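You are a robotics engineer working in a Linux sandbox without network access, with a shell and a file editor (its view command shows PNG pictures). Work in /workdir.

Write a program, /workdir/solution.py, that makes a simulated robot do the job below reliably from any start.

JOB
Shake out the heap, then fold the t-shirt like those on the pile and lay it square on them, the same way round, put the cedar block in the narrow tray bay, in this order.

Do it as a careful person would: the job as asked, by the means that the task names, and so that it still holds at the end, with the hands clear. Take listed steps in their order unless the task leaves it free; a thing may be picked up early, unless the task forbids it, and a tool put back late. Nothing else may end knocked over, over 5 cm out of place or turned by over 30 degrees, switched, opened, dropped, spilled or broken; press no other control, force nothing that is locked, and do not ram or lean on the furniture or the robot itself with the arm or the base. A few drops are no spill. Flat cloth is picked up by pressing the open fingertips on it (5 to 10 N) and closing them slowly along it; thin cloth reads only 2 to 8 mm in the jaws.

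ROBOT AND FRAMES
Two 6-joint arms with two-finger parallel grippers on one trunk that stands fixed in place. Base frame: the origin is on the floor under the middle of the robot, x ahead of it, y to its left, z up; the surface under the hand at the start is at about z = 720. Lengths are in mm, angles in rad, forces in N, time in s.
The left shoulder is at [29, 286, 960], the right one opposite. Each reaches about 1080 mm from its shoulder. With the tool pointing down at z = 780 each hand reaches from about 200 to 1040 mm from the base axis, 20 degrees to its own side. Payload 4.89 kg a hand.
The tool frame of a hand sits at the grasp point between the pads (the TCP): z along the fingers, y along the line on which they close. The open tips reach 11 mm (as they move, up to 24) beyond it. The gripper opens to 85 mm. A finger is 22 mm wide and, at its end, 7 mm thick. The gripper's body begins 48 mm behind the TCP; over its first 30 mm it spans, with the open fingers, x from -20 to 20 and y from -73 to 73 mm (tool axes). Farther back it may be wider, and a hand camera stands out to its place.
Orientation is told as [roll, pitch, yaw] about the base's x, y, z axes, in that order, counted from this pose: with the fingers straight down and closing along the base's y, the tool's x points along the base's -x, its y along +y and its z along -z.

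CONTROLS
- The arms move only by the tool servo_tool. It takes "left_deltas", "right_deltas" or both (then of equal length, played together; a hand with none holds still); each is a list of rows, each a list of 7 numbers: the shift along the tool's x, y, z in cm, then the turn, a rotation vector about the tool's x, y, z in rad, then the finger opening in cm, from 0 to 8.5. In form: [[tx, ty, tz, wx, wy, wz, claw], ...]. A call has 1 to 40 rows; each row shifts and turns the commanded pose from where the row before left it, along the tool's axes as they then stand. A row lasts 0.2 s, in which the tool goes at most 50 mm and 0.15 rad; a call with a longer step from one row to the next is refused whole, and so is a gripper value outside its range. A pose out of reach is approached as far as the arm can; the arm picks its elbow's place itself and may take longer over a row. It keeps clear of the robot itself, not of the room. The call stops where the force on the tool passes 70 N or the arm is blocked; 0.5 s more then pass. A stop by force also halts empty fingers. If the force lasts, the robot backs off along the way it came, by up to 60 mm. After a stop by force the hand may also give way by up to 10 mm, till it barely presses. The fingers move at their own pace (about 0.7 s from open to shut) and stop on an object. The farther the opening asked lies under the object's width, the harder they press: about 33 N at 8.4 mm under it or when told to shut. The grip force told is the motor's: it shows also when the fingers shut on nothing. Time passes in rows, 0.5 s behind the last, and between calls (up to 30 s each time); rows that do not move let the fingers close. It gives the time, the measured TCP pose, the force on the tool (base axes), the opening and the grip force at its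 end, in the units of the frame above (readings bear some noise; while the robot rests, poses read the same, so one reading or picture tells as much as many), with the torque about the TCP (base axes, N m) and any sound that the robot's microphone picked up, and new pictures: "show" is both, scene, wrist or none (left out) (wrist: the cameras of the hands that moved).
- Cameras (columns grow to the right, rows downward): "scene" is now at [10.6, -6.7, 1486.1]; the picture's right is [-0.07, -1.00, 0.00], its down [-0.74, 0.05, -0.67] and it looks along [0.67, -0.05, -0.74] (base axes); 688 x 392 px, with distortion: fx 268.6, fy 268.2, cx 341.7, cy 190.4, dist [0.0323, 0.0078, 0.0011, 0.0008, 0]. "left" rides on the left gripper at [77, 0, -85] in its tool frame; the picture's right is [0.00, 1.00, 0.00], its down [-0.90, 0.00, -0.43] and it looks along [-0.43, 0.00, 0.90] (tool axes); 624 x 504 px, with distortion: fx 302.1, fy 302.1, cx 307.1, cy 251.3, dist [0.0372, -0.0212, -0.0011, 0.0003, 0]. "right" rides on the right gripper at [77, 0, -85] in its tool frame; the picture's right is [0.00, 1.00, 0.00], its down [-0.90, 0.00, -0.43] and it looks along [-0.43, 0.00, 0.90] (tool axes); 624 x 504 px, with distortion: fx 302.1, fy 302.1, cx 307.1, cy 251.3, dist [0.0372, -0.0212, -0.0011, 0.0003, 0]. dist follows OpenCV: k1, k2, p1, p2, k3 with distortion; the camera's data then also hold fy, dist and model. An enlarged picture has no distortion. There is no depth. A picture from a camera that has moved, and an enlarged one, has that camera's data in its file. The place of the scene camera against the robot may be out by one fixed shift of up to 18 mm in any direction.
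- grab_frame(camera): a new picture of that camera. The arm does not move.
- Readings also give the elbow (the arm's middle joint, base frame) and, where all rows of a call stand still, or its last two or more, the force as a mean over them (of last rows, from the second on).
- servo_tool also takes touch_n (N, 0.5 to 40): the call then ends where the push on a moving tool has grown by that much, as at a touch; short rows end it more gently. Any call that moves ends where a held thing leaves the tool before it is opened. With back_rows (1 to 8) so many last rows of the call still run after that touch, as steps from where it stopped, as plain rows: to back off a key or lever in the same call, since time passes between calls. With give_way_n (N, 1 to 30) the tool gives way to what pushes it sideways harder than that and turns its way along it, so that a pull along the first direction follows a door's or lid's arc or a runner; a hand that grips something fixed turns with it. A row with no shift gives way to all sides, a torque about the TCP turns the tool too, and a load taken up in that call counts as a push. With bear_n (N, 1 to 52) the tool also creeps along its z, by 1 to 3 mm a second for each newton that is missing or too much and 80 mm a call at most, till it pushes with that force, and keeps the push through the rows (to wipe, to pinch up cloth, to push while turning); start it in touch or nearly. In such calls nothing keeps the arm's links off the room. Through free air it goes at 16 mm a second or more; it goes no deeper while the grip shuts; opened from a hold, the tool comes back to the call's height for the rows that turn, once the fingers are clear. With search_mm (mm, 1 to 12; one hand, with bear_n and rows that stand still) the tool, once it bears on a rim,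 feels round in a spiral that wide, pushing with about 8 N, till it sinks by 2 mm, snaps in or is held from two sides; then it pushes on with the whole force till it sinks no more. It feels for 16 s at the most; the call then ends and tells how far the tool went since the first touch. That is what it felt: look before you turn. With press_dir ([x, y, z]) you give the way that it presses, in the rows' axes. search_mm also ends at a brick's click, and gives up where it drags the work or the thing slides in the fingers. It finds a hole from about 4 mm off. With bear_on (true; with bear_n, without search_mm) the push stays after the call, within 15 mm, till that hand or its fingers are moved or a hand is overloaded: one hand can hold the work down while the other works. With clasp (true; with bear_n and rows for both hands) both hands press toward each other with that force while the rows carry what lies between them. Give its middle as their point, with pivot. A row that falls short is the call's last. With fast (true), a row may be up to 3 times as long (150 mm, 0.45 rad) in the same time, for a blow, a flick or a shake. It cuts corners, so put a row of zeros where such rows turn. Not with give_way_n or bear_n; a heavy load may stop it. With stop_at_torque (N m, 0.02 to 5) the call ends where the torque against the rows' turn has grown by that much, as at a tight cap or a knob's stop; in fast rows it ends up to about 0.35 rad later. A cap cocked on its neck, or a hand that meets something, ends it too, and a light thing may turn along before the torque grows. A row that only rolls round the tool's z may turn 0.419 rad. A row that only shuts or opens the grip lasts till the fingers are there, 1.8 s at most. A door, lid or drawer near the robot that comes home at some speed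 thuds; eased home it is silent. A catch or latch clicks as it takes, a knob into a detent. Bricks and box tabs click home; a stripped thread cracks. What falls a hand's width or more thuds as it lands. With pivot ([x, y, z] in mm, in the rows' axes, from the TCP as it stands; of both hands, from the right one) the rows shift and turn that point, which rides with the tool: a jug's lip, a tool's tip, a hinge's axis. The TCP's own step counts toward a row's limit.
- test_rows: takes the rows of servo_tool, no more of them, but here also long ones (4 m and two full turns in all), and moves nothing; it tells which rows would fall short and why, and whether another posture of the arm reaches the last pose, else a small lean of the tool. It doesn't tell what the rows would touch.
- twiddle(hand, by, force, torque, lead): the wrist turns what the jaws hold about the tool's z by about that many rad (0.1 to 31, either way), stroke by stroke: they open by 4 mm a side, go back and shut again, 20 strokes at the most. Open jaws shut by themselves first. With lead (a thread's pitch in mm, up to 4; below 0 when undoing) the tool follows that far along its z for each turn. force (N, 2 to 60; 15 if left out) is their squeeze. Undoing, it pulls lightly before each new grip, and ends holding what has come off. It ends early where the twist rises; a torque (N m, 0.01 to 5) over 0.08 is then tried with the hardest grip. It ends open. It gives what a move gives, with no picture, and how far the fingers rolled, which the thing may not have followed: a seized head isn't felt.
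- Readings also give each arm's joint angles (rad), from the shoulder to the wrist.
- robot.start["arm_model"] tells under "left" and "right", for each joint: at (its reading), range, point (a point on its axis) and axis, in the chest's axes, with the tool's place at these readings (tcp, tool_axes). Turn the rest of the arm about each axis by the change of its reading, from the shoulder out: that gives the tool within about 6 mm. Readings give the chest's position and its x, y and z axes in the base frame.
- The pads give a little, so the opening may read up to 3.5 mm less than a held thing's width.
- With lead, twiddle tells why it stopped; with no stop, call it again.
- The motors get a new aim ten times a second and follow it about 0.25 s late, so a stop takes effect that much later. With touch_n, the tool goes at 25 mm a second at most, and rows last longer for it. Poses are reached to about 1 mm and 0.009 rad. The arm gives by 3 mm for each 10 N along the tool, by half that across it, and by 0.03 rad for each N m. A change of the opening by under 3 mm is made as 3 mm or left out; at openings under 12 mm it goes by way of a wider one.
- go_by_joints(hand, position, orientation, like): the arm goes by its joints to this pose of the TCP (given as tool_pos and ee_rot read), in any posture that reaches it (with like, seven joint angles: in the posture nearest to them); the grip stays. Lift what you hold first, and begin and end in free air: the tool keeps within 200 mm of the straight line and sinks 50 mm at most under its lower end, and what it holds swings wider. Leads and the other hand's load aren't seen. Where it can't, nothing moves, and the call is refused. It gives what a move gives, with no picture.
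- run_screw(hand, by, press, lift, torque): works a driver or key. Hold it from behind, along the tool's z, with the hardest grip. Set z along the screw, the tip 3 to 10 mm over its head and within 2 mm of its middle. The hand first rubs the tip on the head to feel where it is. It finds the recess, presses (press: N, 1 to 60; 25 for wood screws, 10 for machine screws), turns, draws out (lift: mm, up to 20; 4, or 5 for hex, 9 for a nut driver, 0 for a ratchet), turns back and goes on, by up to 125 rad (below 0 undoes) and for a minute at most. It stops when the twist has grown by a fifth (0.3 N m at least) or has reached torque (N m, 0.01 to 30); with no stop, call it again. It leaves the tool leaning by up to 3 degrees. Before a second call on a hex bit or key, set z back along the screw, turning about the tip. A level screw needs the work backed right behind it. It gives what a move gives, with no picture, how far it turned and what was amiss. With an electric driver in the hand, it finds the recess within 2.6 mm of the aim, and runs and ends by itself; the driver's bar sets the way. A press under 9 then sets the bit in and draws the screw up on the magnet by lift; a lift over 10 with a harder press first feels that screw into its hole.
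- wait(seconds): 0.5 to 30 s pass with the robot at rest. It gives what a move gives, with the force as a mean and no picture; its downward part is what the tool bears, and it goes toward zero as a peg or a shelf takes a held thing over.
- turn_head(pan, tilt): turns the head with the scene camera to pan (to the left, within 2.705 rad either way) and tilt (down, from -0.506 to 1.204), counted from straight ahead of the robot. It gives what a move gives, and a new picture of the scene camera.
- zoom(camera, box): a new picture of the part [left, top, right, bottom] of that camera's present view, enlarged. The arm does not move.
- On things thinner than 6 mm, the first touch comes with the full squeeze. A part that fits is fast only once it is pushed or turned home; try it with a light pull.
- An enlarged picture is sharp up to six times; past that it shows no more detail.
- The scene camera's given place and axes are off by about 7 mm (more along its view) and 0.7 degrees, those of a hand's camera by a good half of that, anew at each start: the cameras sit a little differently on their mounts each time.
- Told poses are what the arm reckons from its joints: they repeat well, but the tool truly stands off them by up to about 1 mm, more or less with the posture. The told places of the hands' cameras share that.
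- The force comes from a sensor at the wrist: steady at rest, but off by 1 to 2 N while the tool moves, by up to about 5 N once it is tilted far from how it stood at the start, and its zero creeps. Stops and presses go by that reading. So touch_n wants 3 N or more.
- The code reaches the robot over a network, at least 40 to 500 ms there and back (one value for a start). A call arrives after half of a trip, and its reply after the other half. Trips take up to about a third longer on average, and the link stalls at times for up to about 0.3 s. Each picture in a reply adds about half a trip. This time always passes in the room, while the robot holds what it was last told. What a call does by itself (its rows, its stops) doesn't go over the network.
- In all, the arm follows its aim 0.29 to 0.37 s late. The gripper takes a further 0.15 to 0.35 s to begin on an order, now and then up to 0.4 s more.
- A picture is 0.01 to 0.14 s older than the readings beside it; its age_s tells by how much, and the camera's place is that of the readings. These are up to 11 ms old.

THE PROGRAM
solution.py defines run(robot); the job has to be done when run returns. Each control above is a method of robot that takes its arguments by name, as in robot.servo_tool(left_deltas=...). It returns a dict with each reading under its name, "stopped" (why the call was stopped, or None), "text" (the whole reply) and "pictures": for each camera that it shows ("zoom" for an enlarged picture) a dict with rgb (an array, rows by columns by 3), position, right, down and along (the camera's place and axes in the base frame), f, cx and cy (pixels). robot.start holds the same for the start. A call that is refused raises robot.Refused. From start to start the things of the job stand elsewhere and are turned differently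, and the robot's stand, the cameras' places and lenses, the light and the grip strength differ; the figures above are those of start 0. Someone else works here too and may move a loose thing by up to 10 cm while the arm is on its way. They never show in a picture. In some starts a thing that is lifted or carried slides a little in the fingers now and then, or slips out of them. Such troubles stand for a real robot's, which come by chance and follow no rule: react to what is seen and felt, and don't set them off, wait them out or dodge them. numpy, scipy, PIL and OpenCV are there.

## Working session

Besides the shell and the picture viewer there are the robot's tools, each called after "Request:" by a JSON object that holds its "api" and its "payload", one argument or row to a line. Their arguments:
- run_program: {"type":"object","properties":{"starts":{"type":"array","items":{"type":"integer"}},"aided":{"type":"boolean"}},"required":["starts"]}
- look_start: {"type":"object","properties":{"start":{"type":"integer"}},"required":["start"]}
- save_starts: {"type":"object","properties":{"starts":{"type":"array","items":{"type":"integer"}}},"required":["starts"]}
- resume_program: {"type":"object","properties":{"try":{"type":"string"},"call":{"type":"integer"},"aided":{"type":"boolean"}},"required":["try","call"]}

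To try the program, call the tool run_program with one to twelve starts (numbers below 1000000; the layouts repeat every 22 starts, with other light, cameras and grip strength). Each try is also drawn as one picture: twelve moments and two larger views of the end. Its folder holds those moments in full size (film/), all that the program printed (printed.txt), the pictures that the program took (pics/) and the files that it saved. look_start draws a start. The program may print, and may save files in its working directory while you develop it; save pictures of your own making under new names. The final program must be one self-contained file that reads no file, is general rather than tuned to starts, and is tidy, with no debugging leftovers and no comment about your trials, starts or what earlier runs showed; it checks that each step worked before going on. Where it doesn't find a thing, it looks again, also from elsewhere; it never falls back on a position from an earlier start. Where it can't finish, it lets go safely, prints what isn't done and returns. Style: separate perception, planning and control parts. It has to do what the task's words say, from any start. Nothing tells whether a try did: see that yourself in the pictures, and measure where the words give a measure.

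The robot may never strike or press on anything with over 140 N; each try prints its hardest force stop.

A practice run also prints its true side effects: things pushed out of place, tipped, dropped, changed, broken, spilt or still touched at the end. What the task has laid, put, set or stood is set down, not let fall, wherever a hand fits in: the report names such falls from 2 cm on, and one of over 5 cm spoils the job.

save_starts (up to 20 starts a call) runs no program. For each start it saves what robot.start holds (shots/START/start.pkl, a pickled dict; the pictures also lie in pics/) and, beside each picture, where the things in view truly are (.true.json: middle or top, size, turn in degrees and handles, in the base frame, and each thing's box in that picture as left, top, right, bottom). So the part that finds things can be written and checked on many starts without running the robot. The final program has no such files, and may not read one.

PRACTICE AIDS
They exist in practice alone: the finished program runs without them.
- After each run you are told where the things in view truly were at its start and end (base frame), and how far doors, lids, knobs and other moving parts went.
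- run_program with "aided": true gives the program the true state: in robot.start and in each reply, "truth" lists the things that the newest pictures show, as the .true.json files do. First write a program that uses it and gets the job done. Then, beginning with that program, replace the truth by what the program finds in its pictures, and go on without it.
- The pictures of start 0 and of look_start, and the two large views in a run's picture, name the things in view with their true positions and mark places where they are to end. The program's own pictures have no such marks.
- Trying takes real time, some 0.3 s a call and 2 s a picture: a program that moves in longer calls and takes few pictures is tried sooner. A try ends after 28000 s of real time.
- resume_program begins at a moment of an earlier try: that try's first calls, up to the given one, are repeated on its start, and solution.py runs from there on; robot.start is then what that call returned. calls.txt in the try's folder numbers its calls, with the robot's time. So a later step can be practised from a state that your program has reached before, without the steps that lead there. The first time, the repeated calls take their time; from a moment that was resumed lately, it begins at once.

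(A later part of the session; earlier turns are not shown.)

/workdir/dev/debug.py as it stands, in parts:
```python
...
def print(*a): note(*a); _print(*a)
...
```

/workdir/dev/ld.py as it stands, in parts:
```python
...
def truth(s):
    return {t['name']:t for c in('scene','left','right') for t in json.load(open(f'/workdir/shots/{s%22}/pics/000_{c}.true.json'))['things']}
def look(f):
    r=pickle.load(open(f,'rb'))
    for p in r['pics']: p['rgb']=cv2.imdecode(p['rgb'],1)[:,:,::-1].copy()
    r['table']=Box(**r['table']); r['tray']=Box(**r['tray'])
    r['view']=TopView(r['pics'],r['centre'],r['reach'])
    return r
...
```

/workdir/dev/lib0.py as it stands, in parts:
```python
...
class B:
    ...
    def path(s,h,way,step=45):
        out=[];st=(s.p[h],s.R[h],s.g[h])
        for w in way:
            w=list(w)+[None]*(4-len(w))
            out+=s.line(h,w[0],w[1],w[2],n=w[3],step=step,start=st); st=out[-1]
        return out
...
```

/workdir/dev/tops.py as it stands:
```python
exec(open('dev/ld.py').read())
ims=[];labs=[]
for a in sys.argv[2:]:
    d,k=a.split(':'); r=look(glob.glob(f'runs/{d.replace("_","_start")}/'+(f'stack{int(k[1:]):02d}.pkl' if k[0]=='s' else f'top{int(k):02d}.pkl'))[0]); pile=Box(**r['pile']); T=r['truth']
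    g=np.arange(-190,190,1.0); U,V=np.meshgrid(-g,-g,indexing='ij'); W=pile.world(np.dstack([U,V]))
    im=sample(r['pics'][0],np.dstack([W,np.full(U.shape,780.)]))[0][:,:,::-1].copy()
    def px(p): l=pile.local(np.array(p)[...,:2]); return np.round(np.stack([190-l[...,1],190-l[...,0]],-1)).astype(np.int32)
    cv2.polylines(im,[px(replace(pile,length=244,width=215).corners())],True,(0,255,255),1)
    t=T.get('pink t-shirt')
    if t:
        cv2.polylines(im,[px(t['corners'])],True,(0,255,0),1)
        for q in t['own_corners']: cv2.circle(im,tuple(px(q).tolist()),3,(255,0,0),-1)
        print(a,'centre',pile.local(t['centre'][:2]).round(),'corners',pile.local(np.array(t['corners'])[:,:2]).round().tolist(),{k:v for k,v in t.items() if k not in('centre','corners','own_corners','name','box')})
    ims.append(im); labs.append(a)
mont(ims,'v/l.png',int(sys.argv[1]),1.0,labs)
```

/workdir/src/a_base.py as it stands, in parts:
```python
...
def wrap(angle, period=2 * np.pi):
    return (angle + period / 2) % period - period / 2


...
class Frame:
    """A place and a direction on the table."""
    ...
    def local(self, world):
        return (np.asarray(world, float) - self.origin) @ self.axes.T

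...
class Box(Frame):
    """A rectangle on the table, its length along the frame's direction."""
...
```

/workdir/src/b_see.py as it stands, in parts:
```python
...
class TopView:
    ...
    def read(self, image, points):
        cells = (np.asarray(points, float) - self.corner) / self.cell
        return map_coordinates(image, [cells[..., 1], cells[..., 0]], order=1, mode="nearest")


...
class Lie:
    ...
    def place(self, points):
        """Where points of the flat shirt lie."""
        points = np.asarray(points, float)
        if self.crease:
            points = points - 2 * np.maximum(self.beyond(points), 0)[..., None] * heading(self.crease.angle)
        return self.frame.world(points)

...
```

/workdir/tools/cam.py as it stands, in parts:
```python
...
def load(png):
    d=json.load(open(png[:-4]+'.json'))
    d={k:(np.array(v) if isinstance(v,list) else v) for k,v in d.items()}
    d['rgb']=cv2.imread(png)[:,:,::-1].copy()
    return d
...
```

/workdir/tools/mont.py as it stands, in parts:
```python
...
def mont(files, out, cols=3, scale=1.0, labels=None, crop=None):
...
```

Request:
{"api": "run_program", "payload": {
  "starts": [45,47,49,51,52,56,33,35,36,37,40,41]
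}}

```text
start 45: the program ran to its end; ended at 446 s after 190 calls; force stops 0; side effects: none; picture: runs/019_start45/film.png
truly, at the start (base frame, mm): pink t-shirt middle [718.0, 53.0, 755.0], its own corners (two of the hem, then the upper outer ends) [[665.0, 113.0, 722.0], [731.0, 72.0, 721.0], [661.0, -29.0, 721.0], [727.0, 147.0, 723.0]], the middle of its top edge [745.0, -50.0, 721.0], 17% lying open; cedar block middle [428.0, 141.0, 731.0], turned -16.0 degrees; narrow tray bay top [870.0, -336.0, 724.0], turned -50.0 degrees
truly, at the end (base frame, mm): pink t-shirt middle [991.0, -245.0, 779.0], its own corners (two of the hem, then the upper outer ends) [[1009.0, -122.0, 773.0], [1100.0, -216.0, 771.0], [1044.0, -277.0, 780.0], [1035.0, -219.0, 797.0]], the middle of its top edge [1088.0, -161.0, 767.0], 27% lying open; cedar block middle [883.0, -340.0, 735.0], turned -48.0 degrees; narrow tray bay top [884.0, -341.0, 724.0], turned -48.0 degrees

start 47: the program ran to its end; ended at 528 s after 230 calls; force stops 0; side effects: none; picture: runs/019_start47/film.png
truly, at the start (base frame, mm): pink t-shirt middle [795.0, 129.0, 755.0], its own corners (two of the hem, then the upper outer ends) [[800.0, 210.0, 722.0], [818.0, 134.0, 721.0], [697.0, 112.0, 721.0], [868.0, 190.0, 723.0]], the middle of its top edge [742.0, 38.0, 721.0], 17% lying open; cedar block middle [642.0, 394.0, 731.0], turned -75.0 degrees; narrow tray bay top [681.0, -364.0, 724.0], turned -66.0 degrees; folded pink t-shirt middle [834.0, -292.0, 755.0], turned -66.0 degrees; white clothes tray middle [812.0, -306.0, 728.0], turned -66.0 degrees; folded black t-shirt middle [842.0, -293.0, 734.0], turned -67.0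 degrees
truly, at the end (base frame, mm): pink t-shirt middle [820.0, -295.0, 781.0], its own corners (two of the hem, then the upper outer ends) [[882.0, -191.0, 781.0], [930.0, -336.0, 772.0], [858.0, -264.0, 779.0], [842.0, -300.0, 777.0]], the middle of its top edge [929.0, -241.0, 768.0], 28% lying open; cedar block middle [686.0, -364.0, 735.0], turned -65.0 degrees; narrow tray bay top [682.0, -365.0, 724.0], turned -66.0 degrees

start 49: the program ran to its end; ended at 377 s after 172 calls; force stops 0; side effects: none; picture: runs/019_start49/film.png
truly, at the start (base frame, mm): pink t-shirt middle [645.0, 79.0, 755.0], its own corners (two of the hem, then the upper outer ends) [[650.0, 160.0, 722.0], [668.0, 84.0, 721.0], [547.0, 62.0, 721.0], [718.0, 140.0, 723.0]], the middle of its top edge [592.0, -12.0, 721.0], 17% lying open; cedar block middle [503.0, 328.0, 731.0], turned -110.0 degrees; narrow tray bay top [505.0, -324.0, 724.0], turned -112.0 degrees; folded pink t-shirt middle [663.0, -384.0, 755.0], turned -112.0 degrees; white clothes tray middle [638.0, -378.0, 728.0], turned -112.0 degrees; folded black t-shirt middle [667.0, -390.0, 734.0], turned -113.0 degrees
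truly, at the end (base frame, mm): pink t-shirt middle [643.0, -378.0, 781.0], its own corners (two of the hem, then the upper outer ends) [[769.0, -354.0, 774.0], [678.0, -482.0, 776.0], [689.0, -424.0, 782.0], [699.0, -396.0, 794.0]], the middle of its top edge [762.0, -413.0, 768.0], 28% lying open; cedar block middle [511.0, -324.0, 735.0], turned -113.0 degrees; narrow tray bay top [508.0, -325.0, 724.0], turned -113.0 degrees; folded pink t-shirt middle [664.0, -386.0, 755.0], turned -112.0 degrees; white clothes tray middle [641.0, -380.0, 728.0], turned -113.0 degrees; folded black t-shirt middle [669.0, -391.0, 734.0], turned -113.0 degrees

start 51: the program ran to its end; ended at 689 s after 284 calls; force stops 0; side effects: none; picture: runs/019_start51/film.png
truly, at the start (base frame, mm): pink t-shirt middle [873.0, -202.0, 755.0], its own corners (two of the hem, then the upper outer ends) [[793.0, -195.0, 722.0], [869.0, -179.0, 721.0], [886.0, -301.0, 721.0], [815.0, -127.0, 723.0]], the middle of its top edge [964.0, -257.0, 722.0], 17% lying open; cedar block middle [538.0, 309.0, 731.0], turned -67.0 degrees; narrow tray bay top [537.0, -489.0, 724.0], turned -93.0 degrees; folded pink t-shirt middle [706.0, -494.0, 755.0], turned -92.0 degrees; white clothes tray middle [681.0, -496.0, 728.0], turned -93.0 degrees; folded black t-shirt middle [712.0, -501.0, 734.0], turned -94.0 degrees
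truly, at the end (base frame, mm): pink t-shirt middle [695.0, -497.0, 781.0], its own corners (two of the hem, then the upper outer ends) [[782.0, -406.0, 767.0], [774.0, -583.0, 770.0], [734.0, -487.0, 785.0], [731.0, -526.0, 778.0]], the middle of its top edge [818.0, -498.0, 769.0], 29% lying open; cedar block middle [536.0, -488.0, 735.0], turned -93.0 degrees; narrow tray bay top [536.0, -489.0, 724.0], turned -93.0 degrees; folded pink t-shirt middle [705.0, -495.0, 755.0], turned -93.0 degrees; white clothes tray middle [679.0, -497.0, 728.0], turned -93.0 degrees; folded black t-shirt middle [711.0, -502.0, 734.0], turned -94.0 degrees
spreading goes on after: what was held slipped out of the fingers
the block is tried again after: the fingers did not close on the block's ends

start 52: the program ran to its end; ended at 393 s after 186 calls; force stops 0; side effects: none; picture: runs/019_start52/film.png
truly, at the start (base frame, mm): pink t-shirt middle [745.0, 79.0, 755.0], its own corners (two of the hem, then the upper outer ends) [[750.0, 160.0, 722.0], [768.0, 84.0, 721.0], [647.0, 62.0, 721.0], [818.0, 140.0, 723.0]], the middle of its top edge [692.0, -12.0, 721.0], 17% lying open; cedar block middle [616.0, 349.0, 731.0], turned -87.0 degrees; narrow tray bay top [586.0, -313.0, 724.0], turned -98.0 degrees; folded pink t-shirt middle [754.0, -332.0, 755.0], turned -97.0 degrees; white clothes tray middle [728.0, -332.0, 728.0], turned -98.0 degrees; folded black t-shirt middle [759.0, -342.0, 734.0], turned -98.0 degrees
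truly, at the end (base frame, mm): pink t-shirt middle [742.0, -334.0, 781.0], its own corners (two of the hem, then the upper outer ends) [[829.0, -300.0, 767.0], [817.0, -402.0, 770.0], [795.0, -346.0, 777.0], [766.0, -327.0, 770.0]], the middle of its top edge [876.0, -359.0, 765.0], 30% lying open; cedar block middle [586.0, -315.0, 735.0], turned -98.0 degrees; narrow tray bay top [587.0, -314.0, 724.0], turned -98.0 degrees; folded pink t-shirt middle [755.0, -333.0, 755.0], turned -97.0 degrees; white clothes tray middle [729.0, -334.0, 728.0], turned -98.0 degrees; folded black t-shirt middle [761.0, -345.0, 734.0], turned -99.0 degrees

start 56: the program ran to its end; ended at 445 s after 200 calls; force stops 0; side effects: none; picture: runs/019_start56/film.png
truly, at the start (base frame, mm): pink t-shirt middle [775.0, -114.0, 755.0], its own corners (two of the hem, then the upper outer ends) [[694.0, -109.0, 722.0], [771.0, -91.0, 721.0], [790.0, -213.0, 721.0], [715.0, -40.0, 723.0]], the middle of its top edge [867.0, -167.0, 722.0], 17% lying open; cedar block middle [443.0, 393.0, 731.0], turned -99.0 degrees; narrow tray bay top [443.0, -394.0, 724.0], turned -88.0 degrees; folded pink t-shirt middle [612.0, -383.0, 755.0], turned -87.0 degrees; folded black t-shirt middle [622.0, -385.0, 734.0], turned -88.0 degrees; white clothes tray middle [587.0, -388.0, 728.0], turned -88.0 degrees
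truly, at the end (base frame, mm): pink t-shirt middle [596.0, -385.0, 781.0], its own corners (two of the hem, then the upper outer ends) [[684.0, -300.0, 768.0], [687.0, -443.0, 768.0], [636.0, -438.0, 783.0], [647.0, -390.0, 787.0]], the middle of its top edge [717.0, -366.0, 767.0], 27% lying open; cedar block middle [450.0, -393.0, 735.0], turned -88.0 degrees; narrow tray bay top [446.0, -394.0, 724.0], turned -88.0 degrees; folded pink t-shirt middle [615.0, -384.0, 755.0], turned -87.0 degrees; white clothes tray middle [590.0, -389.0, 728.0], turned -88.0 degrees; folded black t-shirt middle [624.0, -387.0, 734.0], turned -89.0 degrees

start 33: the program ran to its end; ended at 671 s after 274 calls; force stops 0; side effects: none; picture: runs/019_start33/film.png
truly, at the start (base frame, mm): pink t-shirt middle [656.0, 15.0, 755.0], its own corners (two of the hem, then the upper outer ends) [[710.0, -45.0, 722.0], [644.0, -4.0, 721.0], [714.0, 97.0, 721.0], [648.0, -79.0, 723.0]], the middle of its top edge [629.0, 117.0, 721.0], 17% lying open; cedar block middle [401.0, 81.0, 731.0], turned -53.0 degrees; narrow tray bay top [886.0, -391.0, 724.0], turned -40.0 degrees
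truly, at the end (base frame, mm): pink t-shirt middle [990.0, -293.0, 780.0], its own corners (two of the hem, then the upper outer ends) [[1009.0, -168.0, 769.0], [1094.0, -263.0, 770.0], [1040.0, -308.0, 794.0], [971.0, -258.0, 773.0]], the middle of its top edge [1073.0, -206.0, 768.0], 26% lying open; cedar block middle [906.0, -401.0, 735.0], turned -41.0 degrees; narrow tray bay top [907.0, -400.0, 724.0], turned -41.0 degrees

start 35: the program ran to its end; ended at 379 s after 164 calls; force stops 0; side effects: none; picture: runs/019_start35/film.png
truly, at the start (base frame, mm): pink t-shirt middle [683.0, 17.0, 755.0], its own corners (two of the hem, then the upper outer ends) [[629.0, 77.0, 722.0], [696.0, 36.0, 721.0], [625.0, -64.0, 721.0], [692.0, 111.0, 723.0]], the middle of its top edge [710.0, -85.0, 721.0], 17% lying open; cedar block middle [441.0, 79.0, 731.0], turned -33.0 degrees; narrow tray bay top [904.0, -387.0, 724.0], turned -59.0 degrees
truly, at the end (base frame, mm): pink t-shirt middle [1032.0, -300.0, 783.0], its own corners (two of the hem, then the upper outer ends) [[1079.0, -194.0, 771.0], [1154.0, -314.0, 781.0], [1054.0, -286.0, 800.0], [1063.0, -291.0, 772.0]], the middle of its top edge [1130.0, -230.0, 767.0], 26% lying open; cedar block middle [904.0, -382.0, 735.0], turned -59.0 degrees; narrow tray bay top [904.0, -383.0, 724.0], turned -59.0 degrees

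start 36: the program ran to its end; ended at 393 s after 173 calls; force stops 0; side effects: none; picture: runs/019_start36/film.png
truly, at the start (base frame, mm): pink t-shirt middle [745.0, 79.0, 755.0], its own corners (two of the hem, then the upper outer ends) [[750.0, 160.0, 722.0], [768.0, 84.0, 721.0], [647.0, 62.0, 721.0], [818.0, 140.0, 723.0]], the middle of its top edge [692.0, -12.0, 721.0], 17% lying open; cedar block middle [601.0, 344.0, 731.0], turned -99.0 degrees; narrow tray bay top [611.0, -368.0, 724.0], turned -97.0 degrees
truly, at the end (base frame, mm): pink t-shirt middle [756.0, -381.0, 781.0], its own corners (two of the hem, then the upper outer ends) [[849.0, -310.0, 769.0], [839.0, -419.0, 776.0], [810.0, -374.0, 793.0], [766.0, -410.0, 778.0]], the middle of its top edge [878.0, -396.0, 769.0], 27% lying open; cedar block middle [613.0, -367.0, 735.0], turned -97.0 degrees; narrow tray bay top [613.0, -367.0, 724.0], turned -97.0 degrees; folded pink t-shirt middle [781.0, -385.0, 755.0], turned -97.0 degrees; white clothes tray middle [755.0, -385.0, 728.0], turned -97.0 degrees

start 37: the program ran to its end; ended at 528 s after 211 calls; force stops 0; side effects: none; picture: runs/019_start37/film.png
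truly, at the start (base frame, mm): pink t-shirt middle [718.0, -18.0, 755.0], its own corners (two of the hem, then the upper outer ends) [[665.0, 42.0, 722.0], [731.0, 1.0, 721.0], [661.0, -100.0, 721.0], [727.0, 76.0, 723.0]], the middle of its top edge [745.0, -120.0, 721.0], 17% lying open; cedar block middle [456.0, 26.0, 731.0], turned -81.0 degrees; narrow tray bay top [971.0, -474.0, 724.0], turned -42.0 degrees
truly, at the end (base frame, mm): pink t-shirt middle [1067.0, -370.0, 780.0], its own corners (two of the hem, then the upper outer ends) [[1058.0, -258.0, 778.0], [1166.0, -349.0, 767.0], [1133.0, -370.0, 778.0], [1112.0, -348.0, 775.0]], the middle of its top edge [1148.0, -273.0, 767.0], 28% lying open; cedar block middle [932.0, -438.0, 735.0], turned -43.0 degrees; narrow tray bay top [973.0, -474.0, 724.0], turned -42.0 degrees

start 40: the program ran to its end; ended at 528 s after 235 calls; force stops 0; side effects: none; picture: runs/019_start40/film.png
truly, at the start (base frame, mm): pink t-shirt middle [795.0, 129.0, 755.0], its own corners (two of the hem, then the upper outer ends) [[800.0, 210.0, 722.0], [818.0, 134.0, 721.0], [697.0, 112.0, 721.0], [868.0, 190.0, 723.0]], the middle of its top edge [742.0, 38.0, 721.0], 17% lying open; cedar block middle [622.0, 400.0, 731.0], turned -106.0 degrees; narrow tray bay top [638.0, -345.0, 724.0], turned -76.0 degrees; folded pink t-shirt middle [801.0, -300.0, 755.0], turned -75.0 degrees; white clothes tray middle [778.0, -310.0, 728.0], turned -76.0 degrees; folded black t-shirt middle [811.0, -297.0, 734.0], turned -77.0 degrees
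truly, at the end (base frame, mm): pink t-shirt middle [783.0, -304.0, 779.0], its own corners (two of the hem, then the upper outer ends) [[839.0, -188.0, 784.0], [887.0, -338.0, 767.0], [809.0, -269.0, 783.0], [833.0, -312.0, 772.0]], the middle of its top edge [920.0, -277.0, 767.0], 30% lying open; cedar block middle [640.0, -341.0, 735.0], turned -75.0 degrees; narrow tray bay top [637.0, -343.0, 724.0], turned -75.0 degrees; folded pink t-shirt middle [799.0, -297.0, 755.0], turned -75.0 degrees; white clothes tray middle [776.0, -307.0, 728.0], turned -75.0 degrees

start 41: the program ran to its end; ended at 374 s after 161 calls; force stops 0; side effects: none; picture: runs/019_start41/film.png
truly, at the start (base frame, mm): pink t-shirt middle [775.0, 147.0, 755.0], its own corners (two of the hem, then the upper outer ends) [[770.0, 66.0, 722.0], [752.0, 142.0, 721.0], [873.0, 164.0, 721.0], [702.0, 86.0, 723.0]], the middle of its top edge [828.0, 238.0, 721.0], 17% lying open; cedar block middle [621.0, 396.0, 731.0], turned -84.0 degrees; narrow tray bay top [615.0, -340.0, 724.0], turned -94.0 degrees; folded pink t-shirt middle [784.0, -347.0, 755.0], turned -93.0 degrees; white clothes tray middle [758.0, -349.0, 728.0], turned -94.0 degrees; folded black t-shirt middle [790.0, -354.0, 734.0], turned -94.0 degrees
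truly, at the end (base frame, mm): pink t-shirt middle [766.0, -346.0, 779.0], its own corners (two of the hem, then the upper outer ends) [[860.0, -259.0, 768.0], [838.0, -437.0, 781.0], [790.0, -425.0, 780.0], [811.0, -298.0, 775.0]], the middle of its top edge [895.0, -349.0, 768.0], 29% lying open; cedar block middle [619.0, -336.0, 735.0], turned -95.0 degrees; narrow tray bay top [617.0, -337.0, 724.0], turned -94.0 degrees; folded pink t-shirt middle [786.0, -346.0, 755.0], turned -94.0 degrees; white clothes tray middle [760.0, -348.0, 728.0], turned -94.0 degrees
```

```bash
cd /workdir; python3 dev/brief.py 019 | cut -c1-1000; python3 dev/tops.py 4 $(for n in 45 47 49 51 52 56 33 35 36 37 40 41; do echo 019_$n:s1; done); ls runs/019_start*/stack02.pkl
```

```text
33: [1:a29] f3.9 HEAP TAIL [2:a52] TAIL [3:a76] AWAY s569 [4:a126] f.02P c.09 AWAY s550 [5:a129] f.71 c.06 HEM s342 ptT [6:a166] f.12 flaw11 flaw11 SIDE [7:a135] SIDE [8:a95] strip 477x202 fill0.99 out13 CROSS [9:a48] packet 239x207 fill0.97 out3 TRAY LAY <STACK over 26 out 6 print 21 top None> OFF PUT TRAY [10:a27] f4.7 HEAP TAIL [11:a49] TAIL [12:a72] AWAY s569 [13:a111] f.29 c.06 AWAY s517 [14:a131] f.69 c.07 HEM s337 ptT [15:a166] f.11 flaw15 flaw15 SIDE [16:a131] SIDE [17:a94] strip 480x197 fill0.99 out6 CROSS [18:a46] packet 237x201 fill0.98 out4 TRAY LAY <STACK over 19 out 4 print 21 top None> PUT TRAY BLK <end c274 t671 r4150>
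35: [1:a28] f4.1 HEAP TAIL [2:a53] TAIL [3:a86] AWAY s559 [4:a106] f.52 c.09 AWAY s507 [5:a126] f.82 c.06 HEM s328 ptF CHG [6:a80] s330 [7:a165] f.11 flaw10 flaw10 SIDE [8:a131] SIDE [9:a91] strip 463x197 fill1.00 out21 CROSS [10:a46] packet 230x202 fill0.99 out5 TRAY LAY <STACK over 5 out 6 print 15 top None> PUT TRAY BLK <end c164 t379 r2898>
36: [1:a28] f4.5 HEAP TAIL [2:a42] TAIL [3:a54] AWAY s569 [4:a121] f.05 c.05 AWAY s551 [5:a131] f.69 c.06 HEM s339 ptF CHG [6:a100] s337 [7:a173] f.04 flaw9 flaw9 SIDE [8:a133] SIDE [9:a93] strip 474x196 fill1.00 out12 CROSS [10:a49] packet 242x206 fill0.97 out6 TRAY LAY <STACK over 16 out 10 print 9 top None> PUT TRAY BLK BLK <end c173 t393 r2945>
37: [1:a28] f4.0 HEAP TAIL [2:a49] TAIL [3:a78] AWAY s510 [4:a91] f.21 c.20 TIP TAIL [5:a64] AWAY s569 [6:a108] f.44 c.07 AWAY s505 [7:a127] f.76 c.08 HEM s343 ptF CHG [8:a85] s325 [9:a156] f.19 flaw28 AWAY s409 [10:a118] f.00 c.09 HEM s333 ptT [11:a167] f.12 flaw12 flaw12 SIDE [12:a130] SIDE [13:a95] strip 470x202 fill1.00 out14 CROSS [14:a47] packet 238x201 fill0.98 out5 TRAY LAY <STACK over 20 out 8 print 9 top None> PUT TRAY BLK <end c211 t528 r3650>
40: [1:a27] f4.6 HEAP TAIL [2:a52] TAIL [3:a35] AWAY s398 [4:a62] f.40 c.52 TIP TAIL [5:a57] AWAY s516 [6:a104] f.50P c.09 TIP TAIL [7:a77] AWAY s569 [8:a113] f.24 c.06 AWAY s526 [9:a131] f.70 c.05 HEM s344 ptF CHG [10:a99] s348 [11:a172] f.10 flaw15 flaw15 SLIDE [12:a172] f.10 flaw18 SIDE [13:a130] SIDE [14:a91] TUCK [15:a91] strip 472x195 fill0.98 out9 CROSS [16:a47] packet 248x192 fill0.99 out6 TRAY LAY <STACK over 15 out 14 print 3 top None> PUT TRAY BLK BLK <end c235 t528 r3695>
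41: [1:a28] f4.3 HEAP TAIL [2:a56] TAIL [3:a65] AWAY s551 [4:a117] f.17P c.07 AWAY s568 [5:a131] f.66 c.07 HEM s333 ptT [6:a167] f.13 flaw11 flaw11 SIDE [7:a135] SIDE [8:a96] strip 476x201 fill1.00 out10 CROSS [9:a48] packet 243x203 fill0.98 out6 TRAY LAY <STACK over 16 out 7 print 7 top None> PUT TRAY BLK BLK <end c161 t374 r2884>
45: [1:a29] f3.8 HEAP TAIL [2:a49] TAIL [3:a88] AWAY s570 [4:a107] f.41 c.05 AWAY s539 [5:a126] f.81 c.06 HEM s340 ptF CHG [6:a77] s340 [7:a170] f.12 flaw23 AWAY s421 [8:a116] f.04 c.12 HEM s339 ptT [9:a168] f.12 flaw17 flaw17 SIDE [10:a131] SIDE [11:a95] strip 480x199 fill0.99 out6 CROSS [12:a48] packet 237x206 fill0.98 out6 TRAY LAY <STACK over 15 out 7 print 9 top None> PUT TRAY BLK <end c190 t446 r3310>
47: [1:a28] f4.4 HEAP TAIL [2:a47] [3:a46] TAIL [4:a78] AWAY s569 [5:a125] f.96 c.06 TIP TAIL [6:a90] AWAY s553 [7:a69] f.75 c.87 TIP TAIL [8:a74] AWAY s570 [9:a111] f.30 c.07 AWAY s535 [10:a130] f.70 c.06 HEM s340 ptF CHG [11:a98] s340 [12:a170] f.06 flaw18 flaw18 SLIDE [13:a172] f.06 flaw14 SIDE [14:a136] SIDE [15:a96] strip 475x205 fill0.99 out16 CROSS [16:a48] packet 237x205 fill0.98 out6 TRAY LAY <STACK over 9 out 7 print 10 top None> PUT TRAY BLK BLK <end c230 t528 r3671>
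49: [1:a28] f4.5 HEAP TAIL [2:a48] TAIL [3:a53] AWAY s561 [4:a113] f.26 c.09 AWAY s546 [5:a128] f.74 c.06 HEM s344 ptF CHG [6:a99] s339 [7:a168] f.14 flaw16 flaw16 SIDE [8:a134] SIDE [9:a97] TUCK [10:a95] strip 475x201 fill1.00 out13 CROSS [11:a48] packet 239x206 fill0.98 out6 TRAY LAY <STACK over 12 out 10 print 11 top None> PUT TRAY BLK <end c172 t377 r2918>
51: [1:a29] f3.5 HEAP TAIL [2:a51] TAIL [3:a84] AWAY s551 [4:a94] f.07 c.13 AWAY s242 [5:a104] f.47P c.61 TIP TAIL [6:a79] AWAY s569 [7:a112] f.30 c.06 AWAY s528 [8:a128] f.76 c.08 HEM s344 ptF CHG [9:a93] <spreading goes on after: what was held slipped out of the fingers> PUT [10:a26] f5.7 HEAP TAIL [11:a58] TAIL [12:a78] AWAY s569 [13:a114] f.21 c.03 AWAY s524 [14:a130] f.72 c.09 HEM s335 ptF CHG [15:a96] s334 [16:a168] f.10 flaw8 flaw8 SIDE [17:a131] SIDE [18:a96] strip 469x205 fill1.00 out15 CROSS [19:a49] packet 236x211 fill0.98 out5 TRAY LAY <STACK over 13 out 11 print 1 top None> PUT TRAY BLK <the block is tried again after: the fingers did not close on the block's ends> BLK <end c284 t689 r4158>
52: [1:a28] f4.5 HEAP TAIL [2:a46] TAIL [3:a53] AWAY s525 [4:a131] f.70 c.05 AWAY s556 [5:a132] f.67 c.06 HEM s341 ptF CHG [6:a85] s339 [7:a167] f.08 flaw10 flaw10 SIDE [8:a133] SIDE [9:a97] TUCK [10:a96] strip 474x204 fill0.99 out13 CROSS [11:a52] packet 245x221 fill0.96 out9 TRAY LAY <STACK over 13 out 6 print 11 top None> PUT TRAY BLK BLK <end c186 t393 r3052>
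56: [1:a29] f3.8 HEAP TAIL [2:a49] TAIL [3:a77] AWAY s569 [4:a94] f.10 c.12 AWAY s398 [5:a133] f.56P c.21 HEM s336 ptF CHG [6:a97] s326 [7:a159] f.16 flaw24 AWAY s407 [8:a119] f.98 c.10 HEM s322 ptT [9:a166] f.12 flaw7 flaw7 SIDE [10:a128] SIDE [11:a94] strip 478x196 fill1.00 out12 CROSS [12:a46] packet 238x196 fill0.98 out6 TRAY LAY <STACK over 11 out 11 print 7 top None> PUT TRAY BLK BLK <end c200 t445 r3325>
runs/019_start33/stack02.pkl
```

View /workdir/v/l.png

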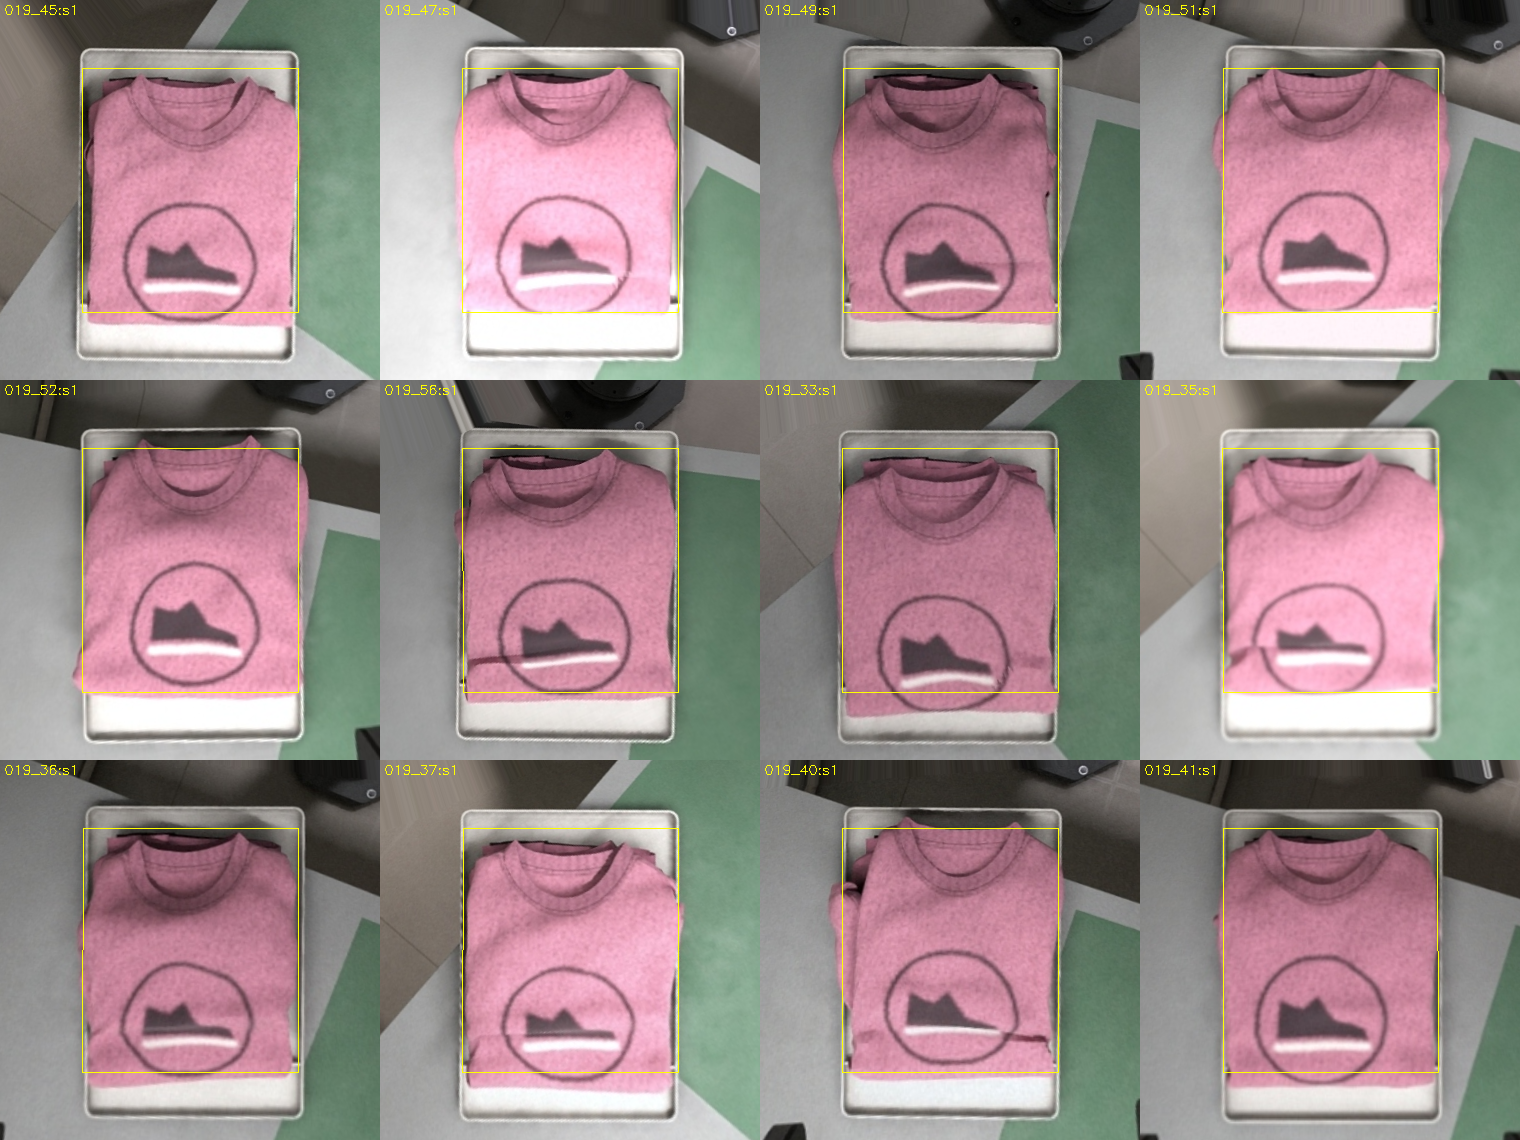

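```bash
cd /workdir && python3 - <<'E'
import json,glob
for n in (5,8):
    for t in json.load(open(f'shots/{n}/pics/000_scene.true.json'))['things']: print(n,{k:v for k,v in t.items() if k!='box'})
E
ls runs/01[4-7]_start*/{top,stack}*.pkl | head -40; ls runs/019_start40/film
```

```text
5 {'name': 'pink t-shirt', 'centre': [645.0, 79.0, 755.0], 'corners': [[713.0, 188.0, 724.0], [545.0, 107.0, 726.0], [579.0, -19.0, 730.0], [730.0, 41.0, 730.0]], 'top_z': 847.0, 'own_corners': [[650.0, 160.0, 722.0], [668.0, 84.0, 721.0], [547.0, 62.0, 721.0], [718.0, 140.0, 723.0]], 'lies_open': 0.17, 'neck': [592.0, -12.0, 721.0]}
5 {'name': 'cedar block', 'centre': [503.0, 328.0, 731.0], 'size': [70.0, 30.0, 22.0], 'yaw': -110.0, 'tilt': 0, 'foot_top_z': [720.0, 742.0]}
5 {'name': 'narrow tray bay', 'top': [505.0, -324.0, 724.0], 'size': [230.0, 54.0], 'yaw': -112.0}
5 {'name': 'folded pink t-shirt', 'centre': [663.0, -384.0, 755.0], 'size': [215.0, 244.0, 21.0], 'yaw': -112.0, 'tilt': 0, 'foot_top_z': [745.0, 765.0]}
5 {'name': 'white clothes tray', 'centre': [638.0, -378.0, 728.0], 'size': [245.0, 350.0, 16.0], 'yaw': -112.0, 'tilt': 0, 'foot_top_z': [720.0, 736.0]}
5 {'name': 'folded black t-shirt', 'centre': [667.0, -390.0, 734.0], 'size': [215.0, 244.0, 21.0], 'yaw': -113.0, 'tilt': 0, 'foot_top_z': [722.0, 746.0]}
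8 {'name': 'pink t-shirt', 'centre': [745.0, 79.0, 755.0], 'corners': [[813.0, 188.0, 724.0], [645.0, 107.0, 726.0], [679.0, -19.0, 730.0], [830.0, 41.0, 730.0]], 'top_z': 847.0, 'own_corners': [[750.0, 160.0, 722.0], [768.0, 84.0, 721.0], [647.0, 62.0, 721.0], [818.0, 140.0, 723.0]], 'lies_open': 0.17, 'neck': [692.0, -12.0, 721.0]}
8 {'name': 'cedar block', 'centre': [616.0, 349.0, 731.0], 'size': [70.0, 30.0, 22.0], 'yaw': -87.0, 'tilt': 0, 'foot_top_z': [720.0, 742.0]}
8 {'name': 'narrow tray bay', 'top': [586.0, -313.0, 724.0], 'size': [230.0, 54.0], 'yaw': -98.0}
8 {'name': 'folded pink t-shirt', 'centre': [754.0, -332.0, 755.0], 'size': [215.0, 244.0, 21.0], 'yaw': -97.0, 'tilt': 0, 'foot_top_z': [745.0, 765.0]}
8 {'name': 'folded black t-shirt', 'centre': [759.0, -342.0, 734.0], 'size': [215.0, 244.0, 21.0], 'yaw': -98.0, 'tilt': 0, 'foot_top_z': [722.0, 746.0]}
8 {'name': 'white clothes tray', 'centre': [728.0, -332.0, 728.0], 'size': [245.0, 350.0, 16.0], 'yaw': -98.0, 'tilt': 0, 'foot_top_z': [720.0, 736.0]}
runs/014_start0/top01.pkl
runs/014_start0/top02.pkl
runs/014_start0/top03.pkl
runs/014_start1/top01.pkl
runs/014_start1/top02.pkl
runs/014_start1/top03.pkl
runs/014_start11/top01.pkl
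runs/014_start11/top02.pkl
runs/014_start11/top03.pkl
runs/014_start13/top01.pkl
runs/014_start13/top02.pkl
runs/014_start13/top03.pkl
runs/014_start15/top01.pkl
runs/014_start15/top02.pkl
runs/014_start15/top03.pkl
runs/014_start17/top01.pkl
runs/014_start17/top02.pkl
runs/014_start17/top03.pkl
runs/014_start19/top01.pkl
runs/014_start19/top02.pkl
runs/014_start19/top03.pkl
runs/014_start19/top04.pkl
runs/014_start3/top01.pkl
runs/014_start3/top02.pkl
runs/014_start3/top03.pkl
runs/014_start5/top01.pkl
runs/014_start5/top02.pkl
runs/014_start5/top03.pkl
runs/014_start7/top01.pkl
runs/014_start7/top02.pkl
runs/014_start7/top03.pkl
runs/014_start9/top01.pkl
runs/014_start9/top02.pkl
runs/014_start9/top03.pkl
runs/015_start7/top01.pkl
runs/016_start7/top01.pkl
runs/017_start7/top01.pkl
00_0s.png
01_23s.png
02_47s.png
03_78s.png
04_107s.png
05_135s.png
06_176s.png
07_225s.png
08_277s.png
09_350s.png
10_442s.png
11_528s.pngls: cannot access 'runs/01[4-7]_start*/stack*.pkl': No such file or directory
```

View /workdir/runs/019_start40/film.png

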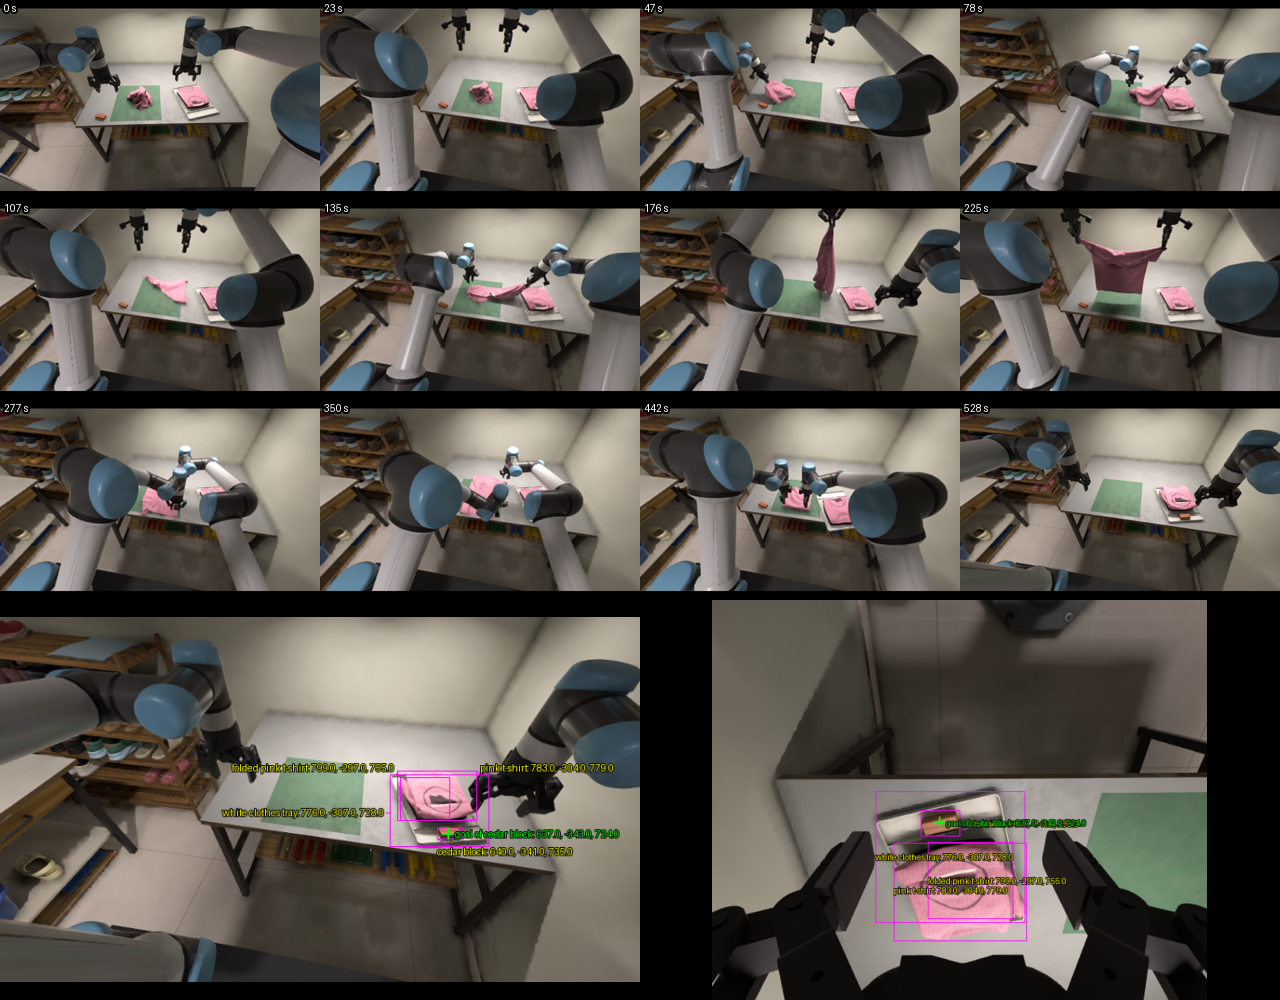

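```bash
cd /workdir && cat > /tmp/t.py <<'E'
exec(open('dev/ld.py').read())
for f in sorted(glob.glob('runs/01[4-7]_start*/top01.pkl')):
    r=look(f); T=r['truth']; pile=Box(**r['pile']); tray=r['tray']
    t=T.get('pink t-shirt'); p=T.get('folded pink t-shirt'); tr=T.get('white clothes tray')
    if not(t and p): print(f,'-'); continue
    F=Frame(np.array(p['centre'][:2]),np.radians(p['yaw']+90))
    print(f[5:-10],'est pile',F.local(pile.origin).round(),round(pile.length),round(pile.width),'centre',F.local(t['centre'][:2]).round(),'corners',F.local(np.array(t['corners'])[:,:2]).round().astype(int).tolist(),'neck',F.local(t['neck'][:2]).round(),'top',t['top_z'])
import re
for d in sorted(glob.glob('runs/019_start*')):
    n=int(re.findall(r'start(\d+)',d)[0]); T=truth(n); P=pickle.load(open(d+'/place.pkl','rb')); p=T.get('folded pink t-shirt')
    if p:
        F=Frame(np.array(p['centre'][:2]),np.radians(p['yaw']+90)); pile=Box(**P['pile']); print(n,F.local(pile.origin).round(),round(np.degrees(wrap(pile.angle-F.angle)),1),round(pile.length),round(pile.width), 'black',F.local(T['folded black t-shirt']['centre'][:2]).round() if 'folded black t-shirt' in T else '')
E
python3 /tmp/t.py
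```

```text
014_start0 est pile [-1. -2.] 235 209 centre [-10.   2.] corners [[-110, -106], [109, -96], [102, 119], [-108, 106]] neck [116.  18.] top 801.0
014_start1 est pile [ 0. -2.] 235 210 centre [-10.  -3.] corners [[101, -116], [101, 112], [-116, 106], [-116, -104]] neck [124.  -8.] top 802.0
014_start11 est pile [-2. -0.] 234 210 centre [-6. -1.] corners [[121, -100], [104, 112], [-118, 99], [-104, -101]] neck [122.  11.] top 800.0
014_start13 est pile [2. 0.] 233 212 centre [-5.  4.] corners [[84, -125], [99, 112], [-102, 102], [-121, -97]] neck [108.  11.] top 795.0
014_start15 est pile [ 1. -4.] 233 208 centre [-10.  -7.] corners [[96, -119], [110, 101], [-99, 107], [-114, -105]] neck [115.  -7.] top 810.0
014_start17 est pile [ 2. -2.] 234 209 centre [ 3. -0.] corners [[-107, -100], [117, -98], [110, 121], [-100, 100]] neck [128.   5.] top 799.0
014_start19 est pile [ 0. -0.] 233 209 centre [-0.  1.] corners [[-99, -101], [128, -92], [108, 110], [-108, 94]] neck [128.  11.] top 805.0
014_start3 est pile [-1. -1.] 236 210 centre [-5. 10.] corners [[-102, -109], [117, -86], [108, 122], [-106, 109]] neck [125.  25.] top 808.0
014_start5 est pile [ 1. -2.] 235 210 centre [6. 8.] corners [[-108, -101], [112, -100], [122, 113], [-95, 113]] neck [131.  -3.] top 804.0
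014_start7 est pile [-1. -2.] 233 208 centre [-2.  5.] corners [[-106, -108], [105, -105], [107, 137], [-103, 108]] neck [124.  18.] top 800.0
014_start9 est pile [-2.  0.] 235 211 centre [-4.  6.] corners [[-106, -99], [118, -93], [116, 110], [-113, 102]] neck [125.  17.] top 803.0
015_start7 est pile [-2. -2.] 234 207 centre [44.  1.] corners [[-64, -97], [170, -116], [184, 75], [-29, 122]] neck [97.  5.] top 823.0
016_start7 est pile [-23.  -1.] 233 208 centre [2. 2.] corners [[-106, -97], [121, -108], [95, 99], [-78, 119]] neck [26. 18.] top 838.0
017_start7 est pile [-1. -1.] 233 208 centre [-5. -3.] corners [[-104, -101], [111, -100], [116, 107], [-105, 102]] neck [124.  23.] top 803.0
36 [-2.  1.] 1.0 234 208 black [ 7. -9.]
40 [-3.  0.] 0.3 233 207 black [10.  0.]
41 [-1. -0.] 2.0 235 208 black [ 6. -7.]
47 [-2. -2.] 0.8 234 209 black [ 7. -4.]
49 [-0.  1.] 1.1 234 209 black [ 6. -4.]
51 [-4. -1.] 0.4 233 208 black [ 6. -7.]
52 [-3. -1.] 1.0 235 208 black [ 6. -9.]
56 [-0. -2.] 0.8 233 208 black [10. -3.]
```

```bash
cd /workdir && grep -h "look" runs/014_start{0,5,9,17}/log.txt | awk '$4<55 && $4>40' | tail -8; python3 - <<'E'
import cv2,glob,numpy as np,sys
sys.path.insert(0,'tools'); from mont import mont
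ims=[];labs=[]
for n in (56,40,36,41,49,51):
    f=sorted(glob.glob(f'runs/019_start{n}/film/*.png'))[-1]; im=cv2.imread(f); print(im.shape)
    ims.append(im); labs.append(str(n))
mont(ims,'v/l.png',3,0.75,labs)
E
```

```text
  look2 c23 area 44 cut open 0.17 top 133
  look3 c34 area 44  open 0.26 top 172
  look6 c71 area 53  open 0.31 top 163
  look15 c181 area 51  open 0.28 top 43
  look9 c105 area 50  open 0.28 top 38
  look2 c23 area 52  open 0.22 top 126
  look5 c56 area 46 cut open 0.22 top 168
  look15 c171 area 47  open 0.27 top 41
(400, 640, 3)
(400, 640, 3)
(400, 640, 3)
(400, 640, 3)
(400, 640, 3)
(400, 640, 3)
```

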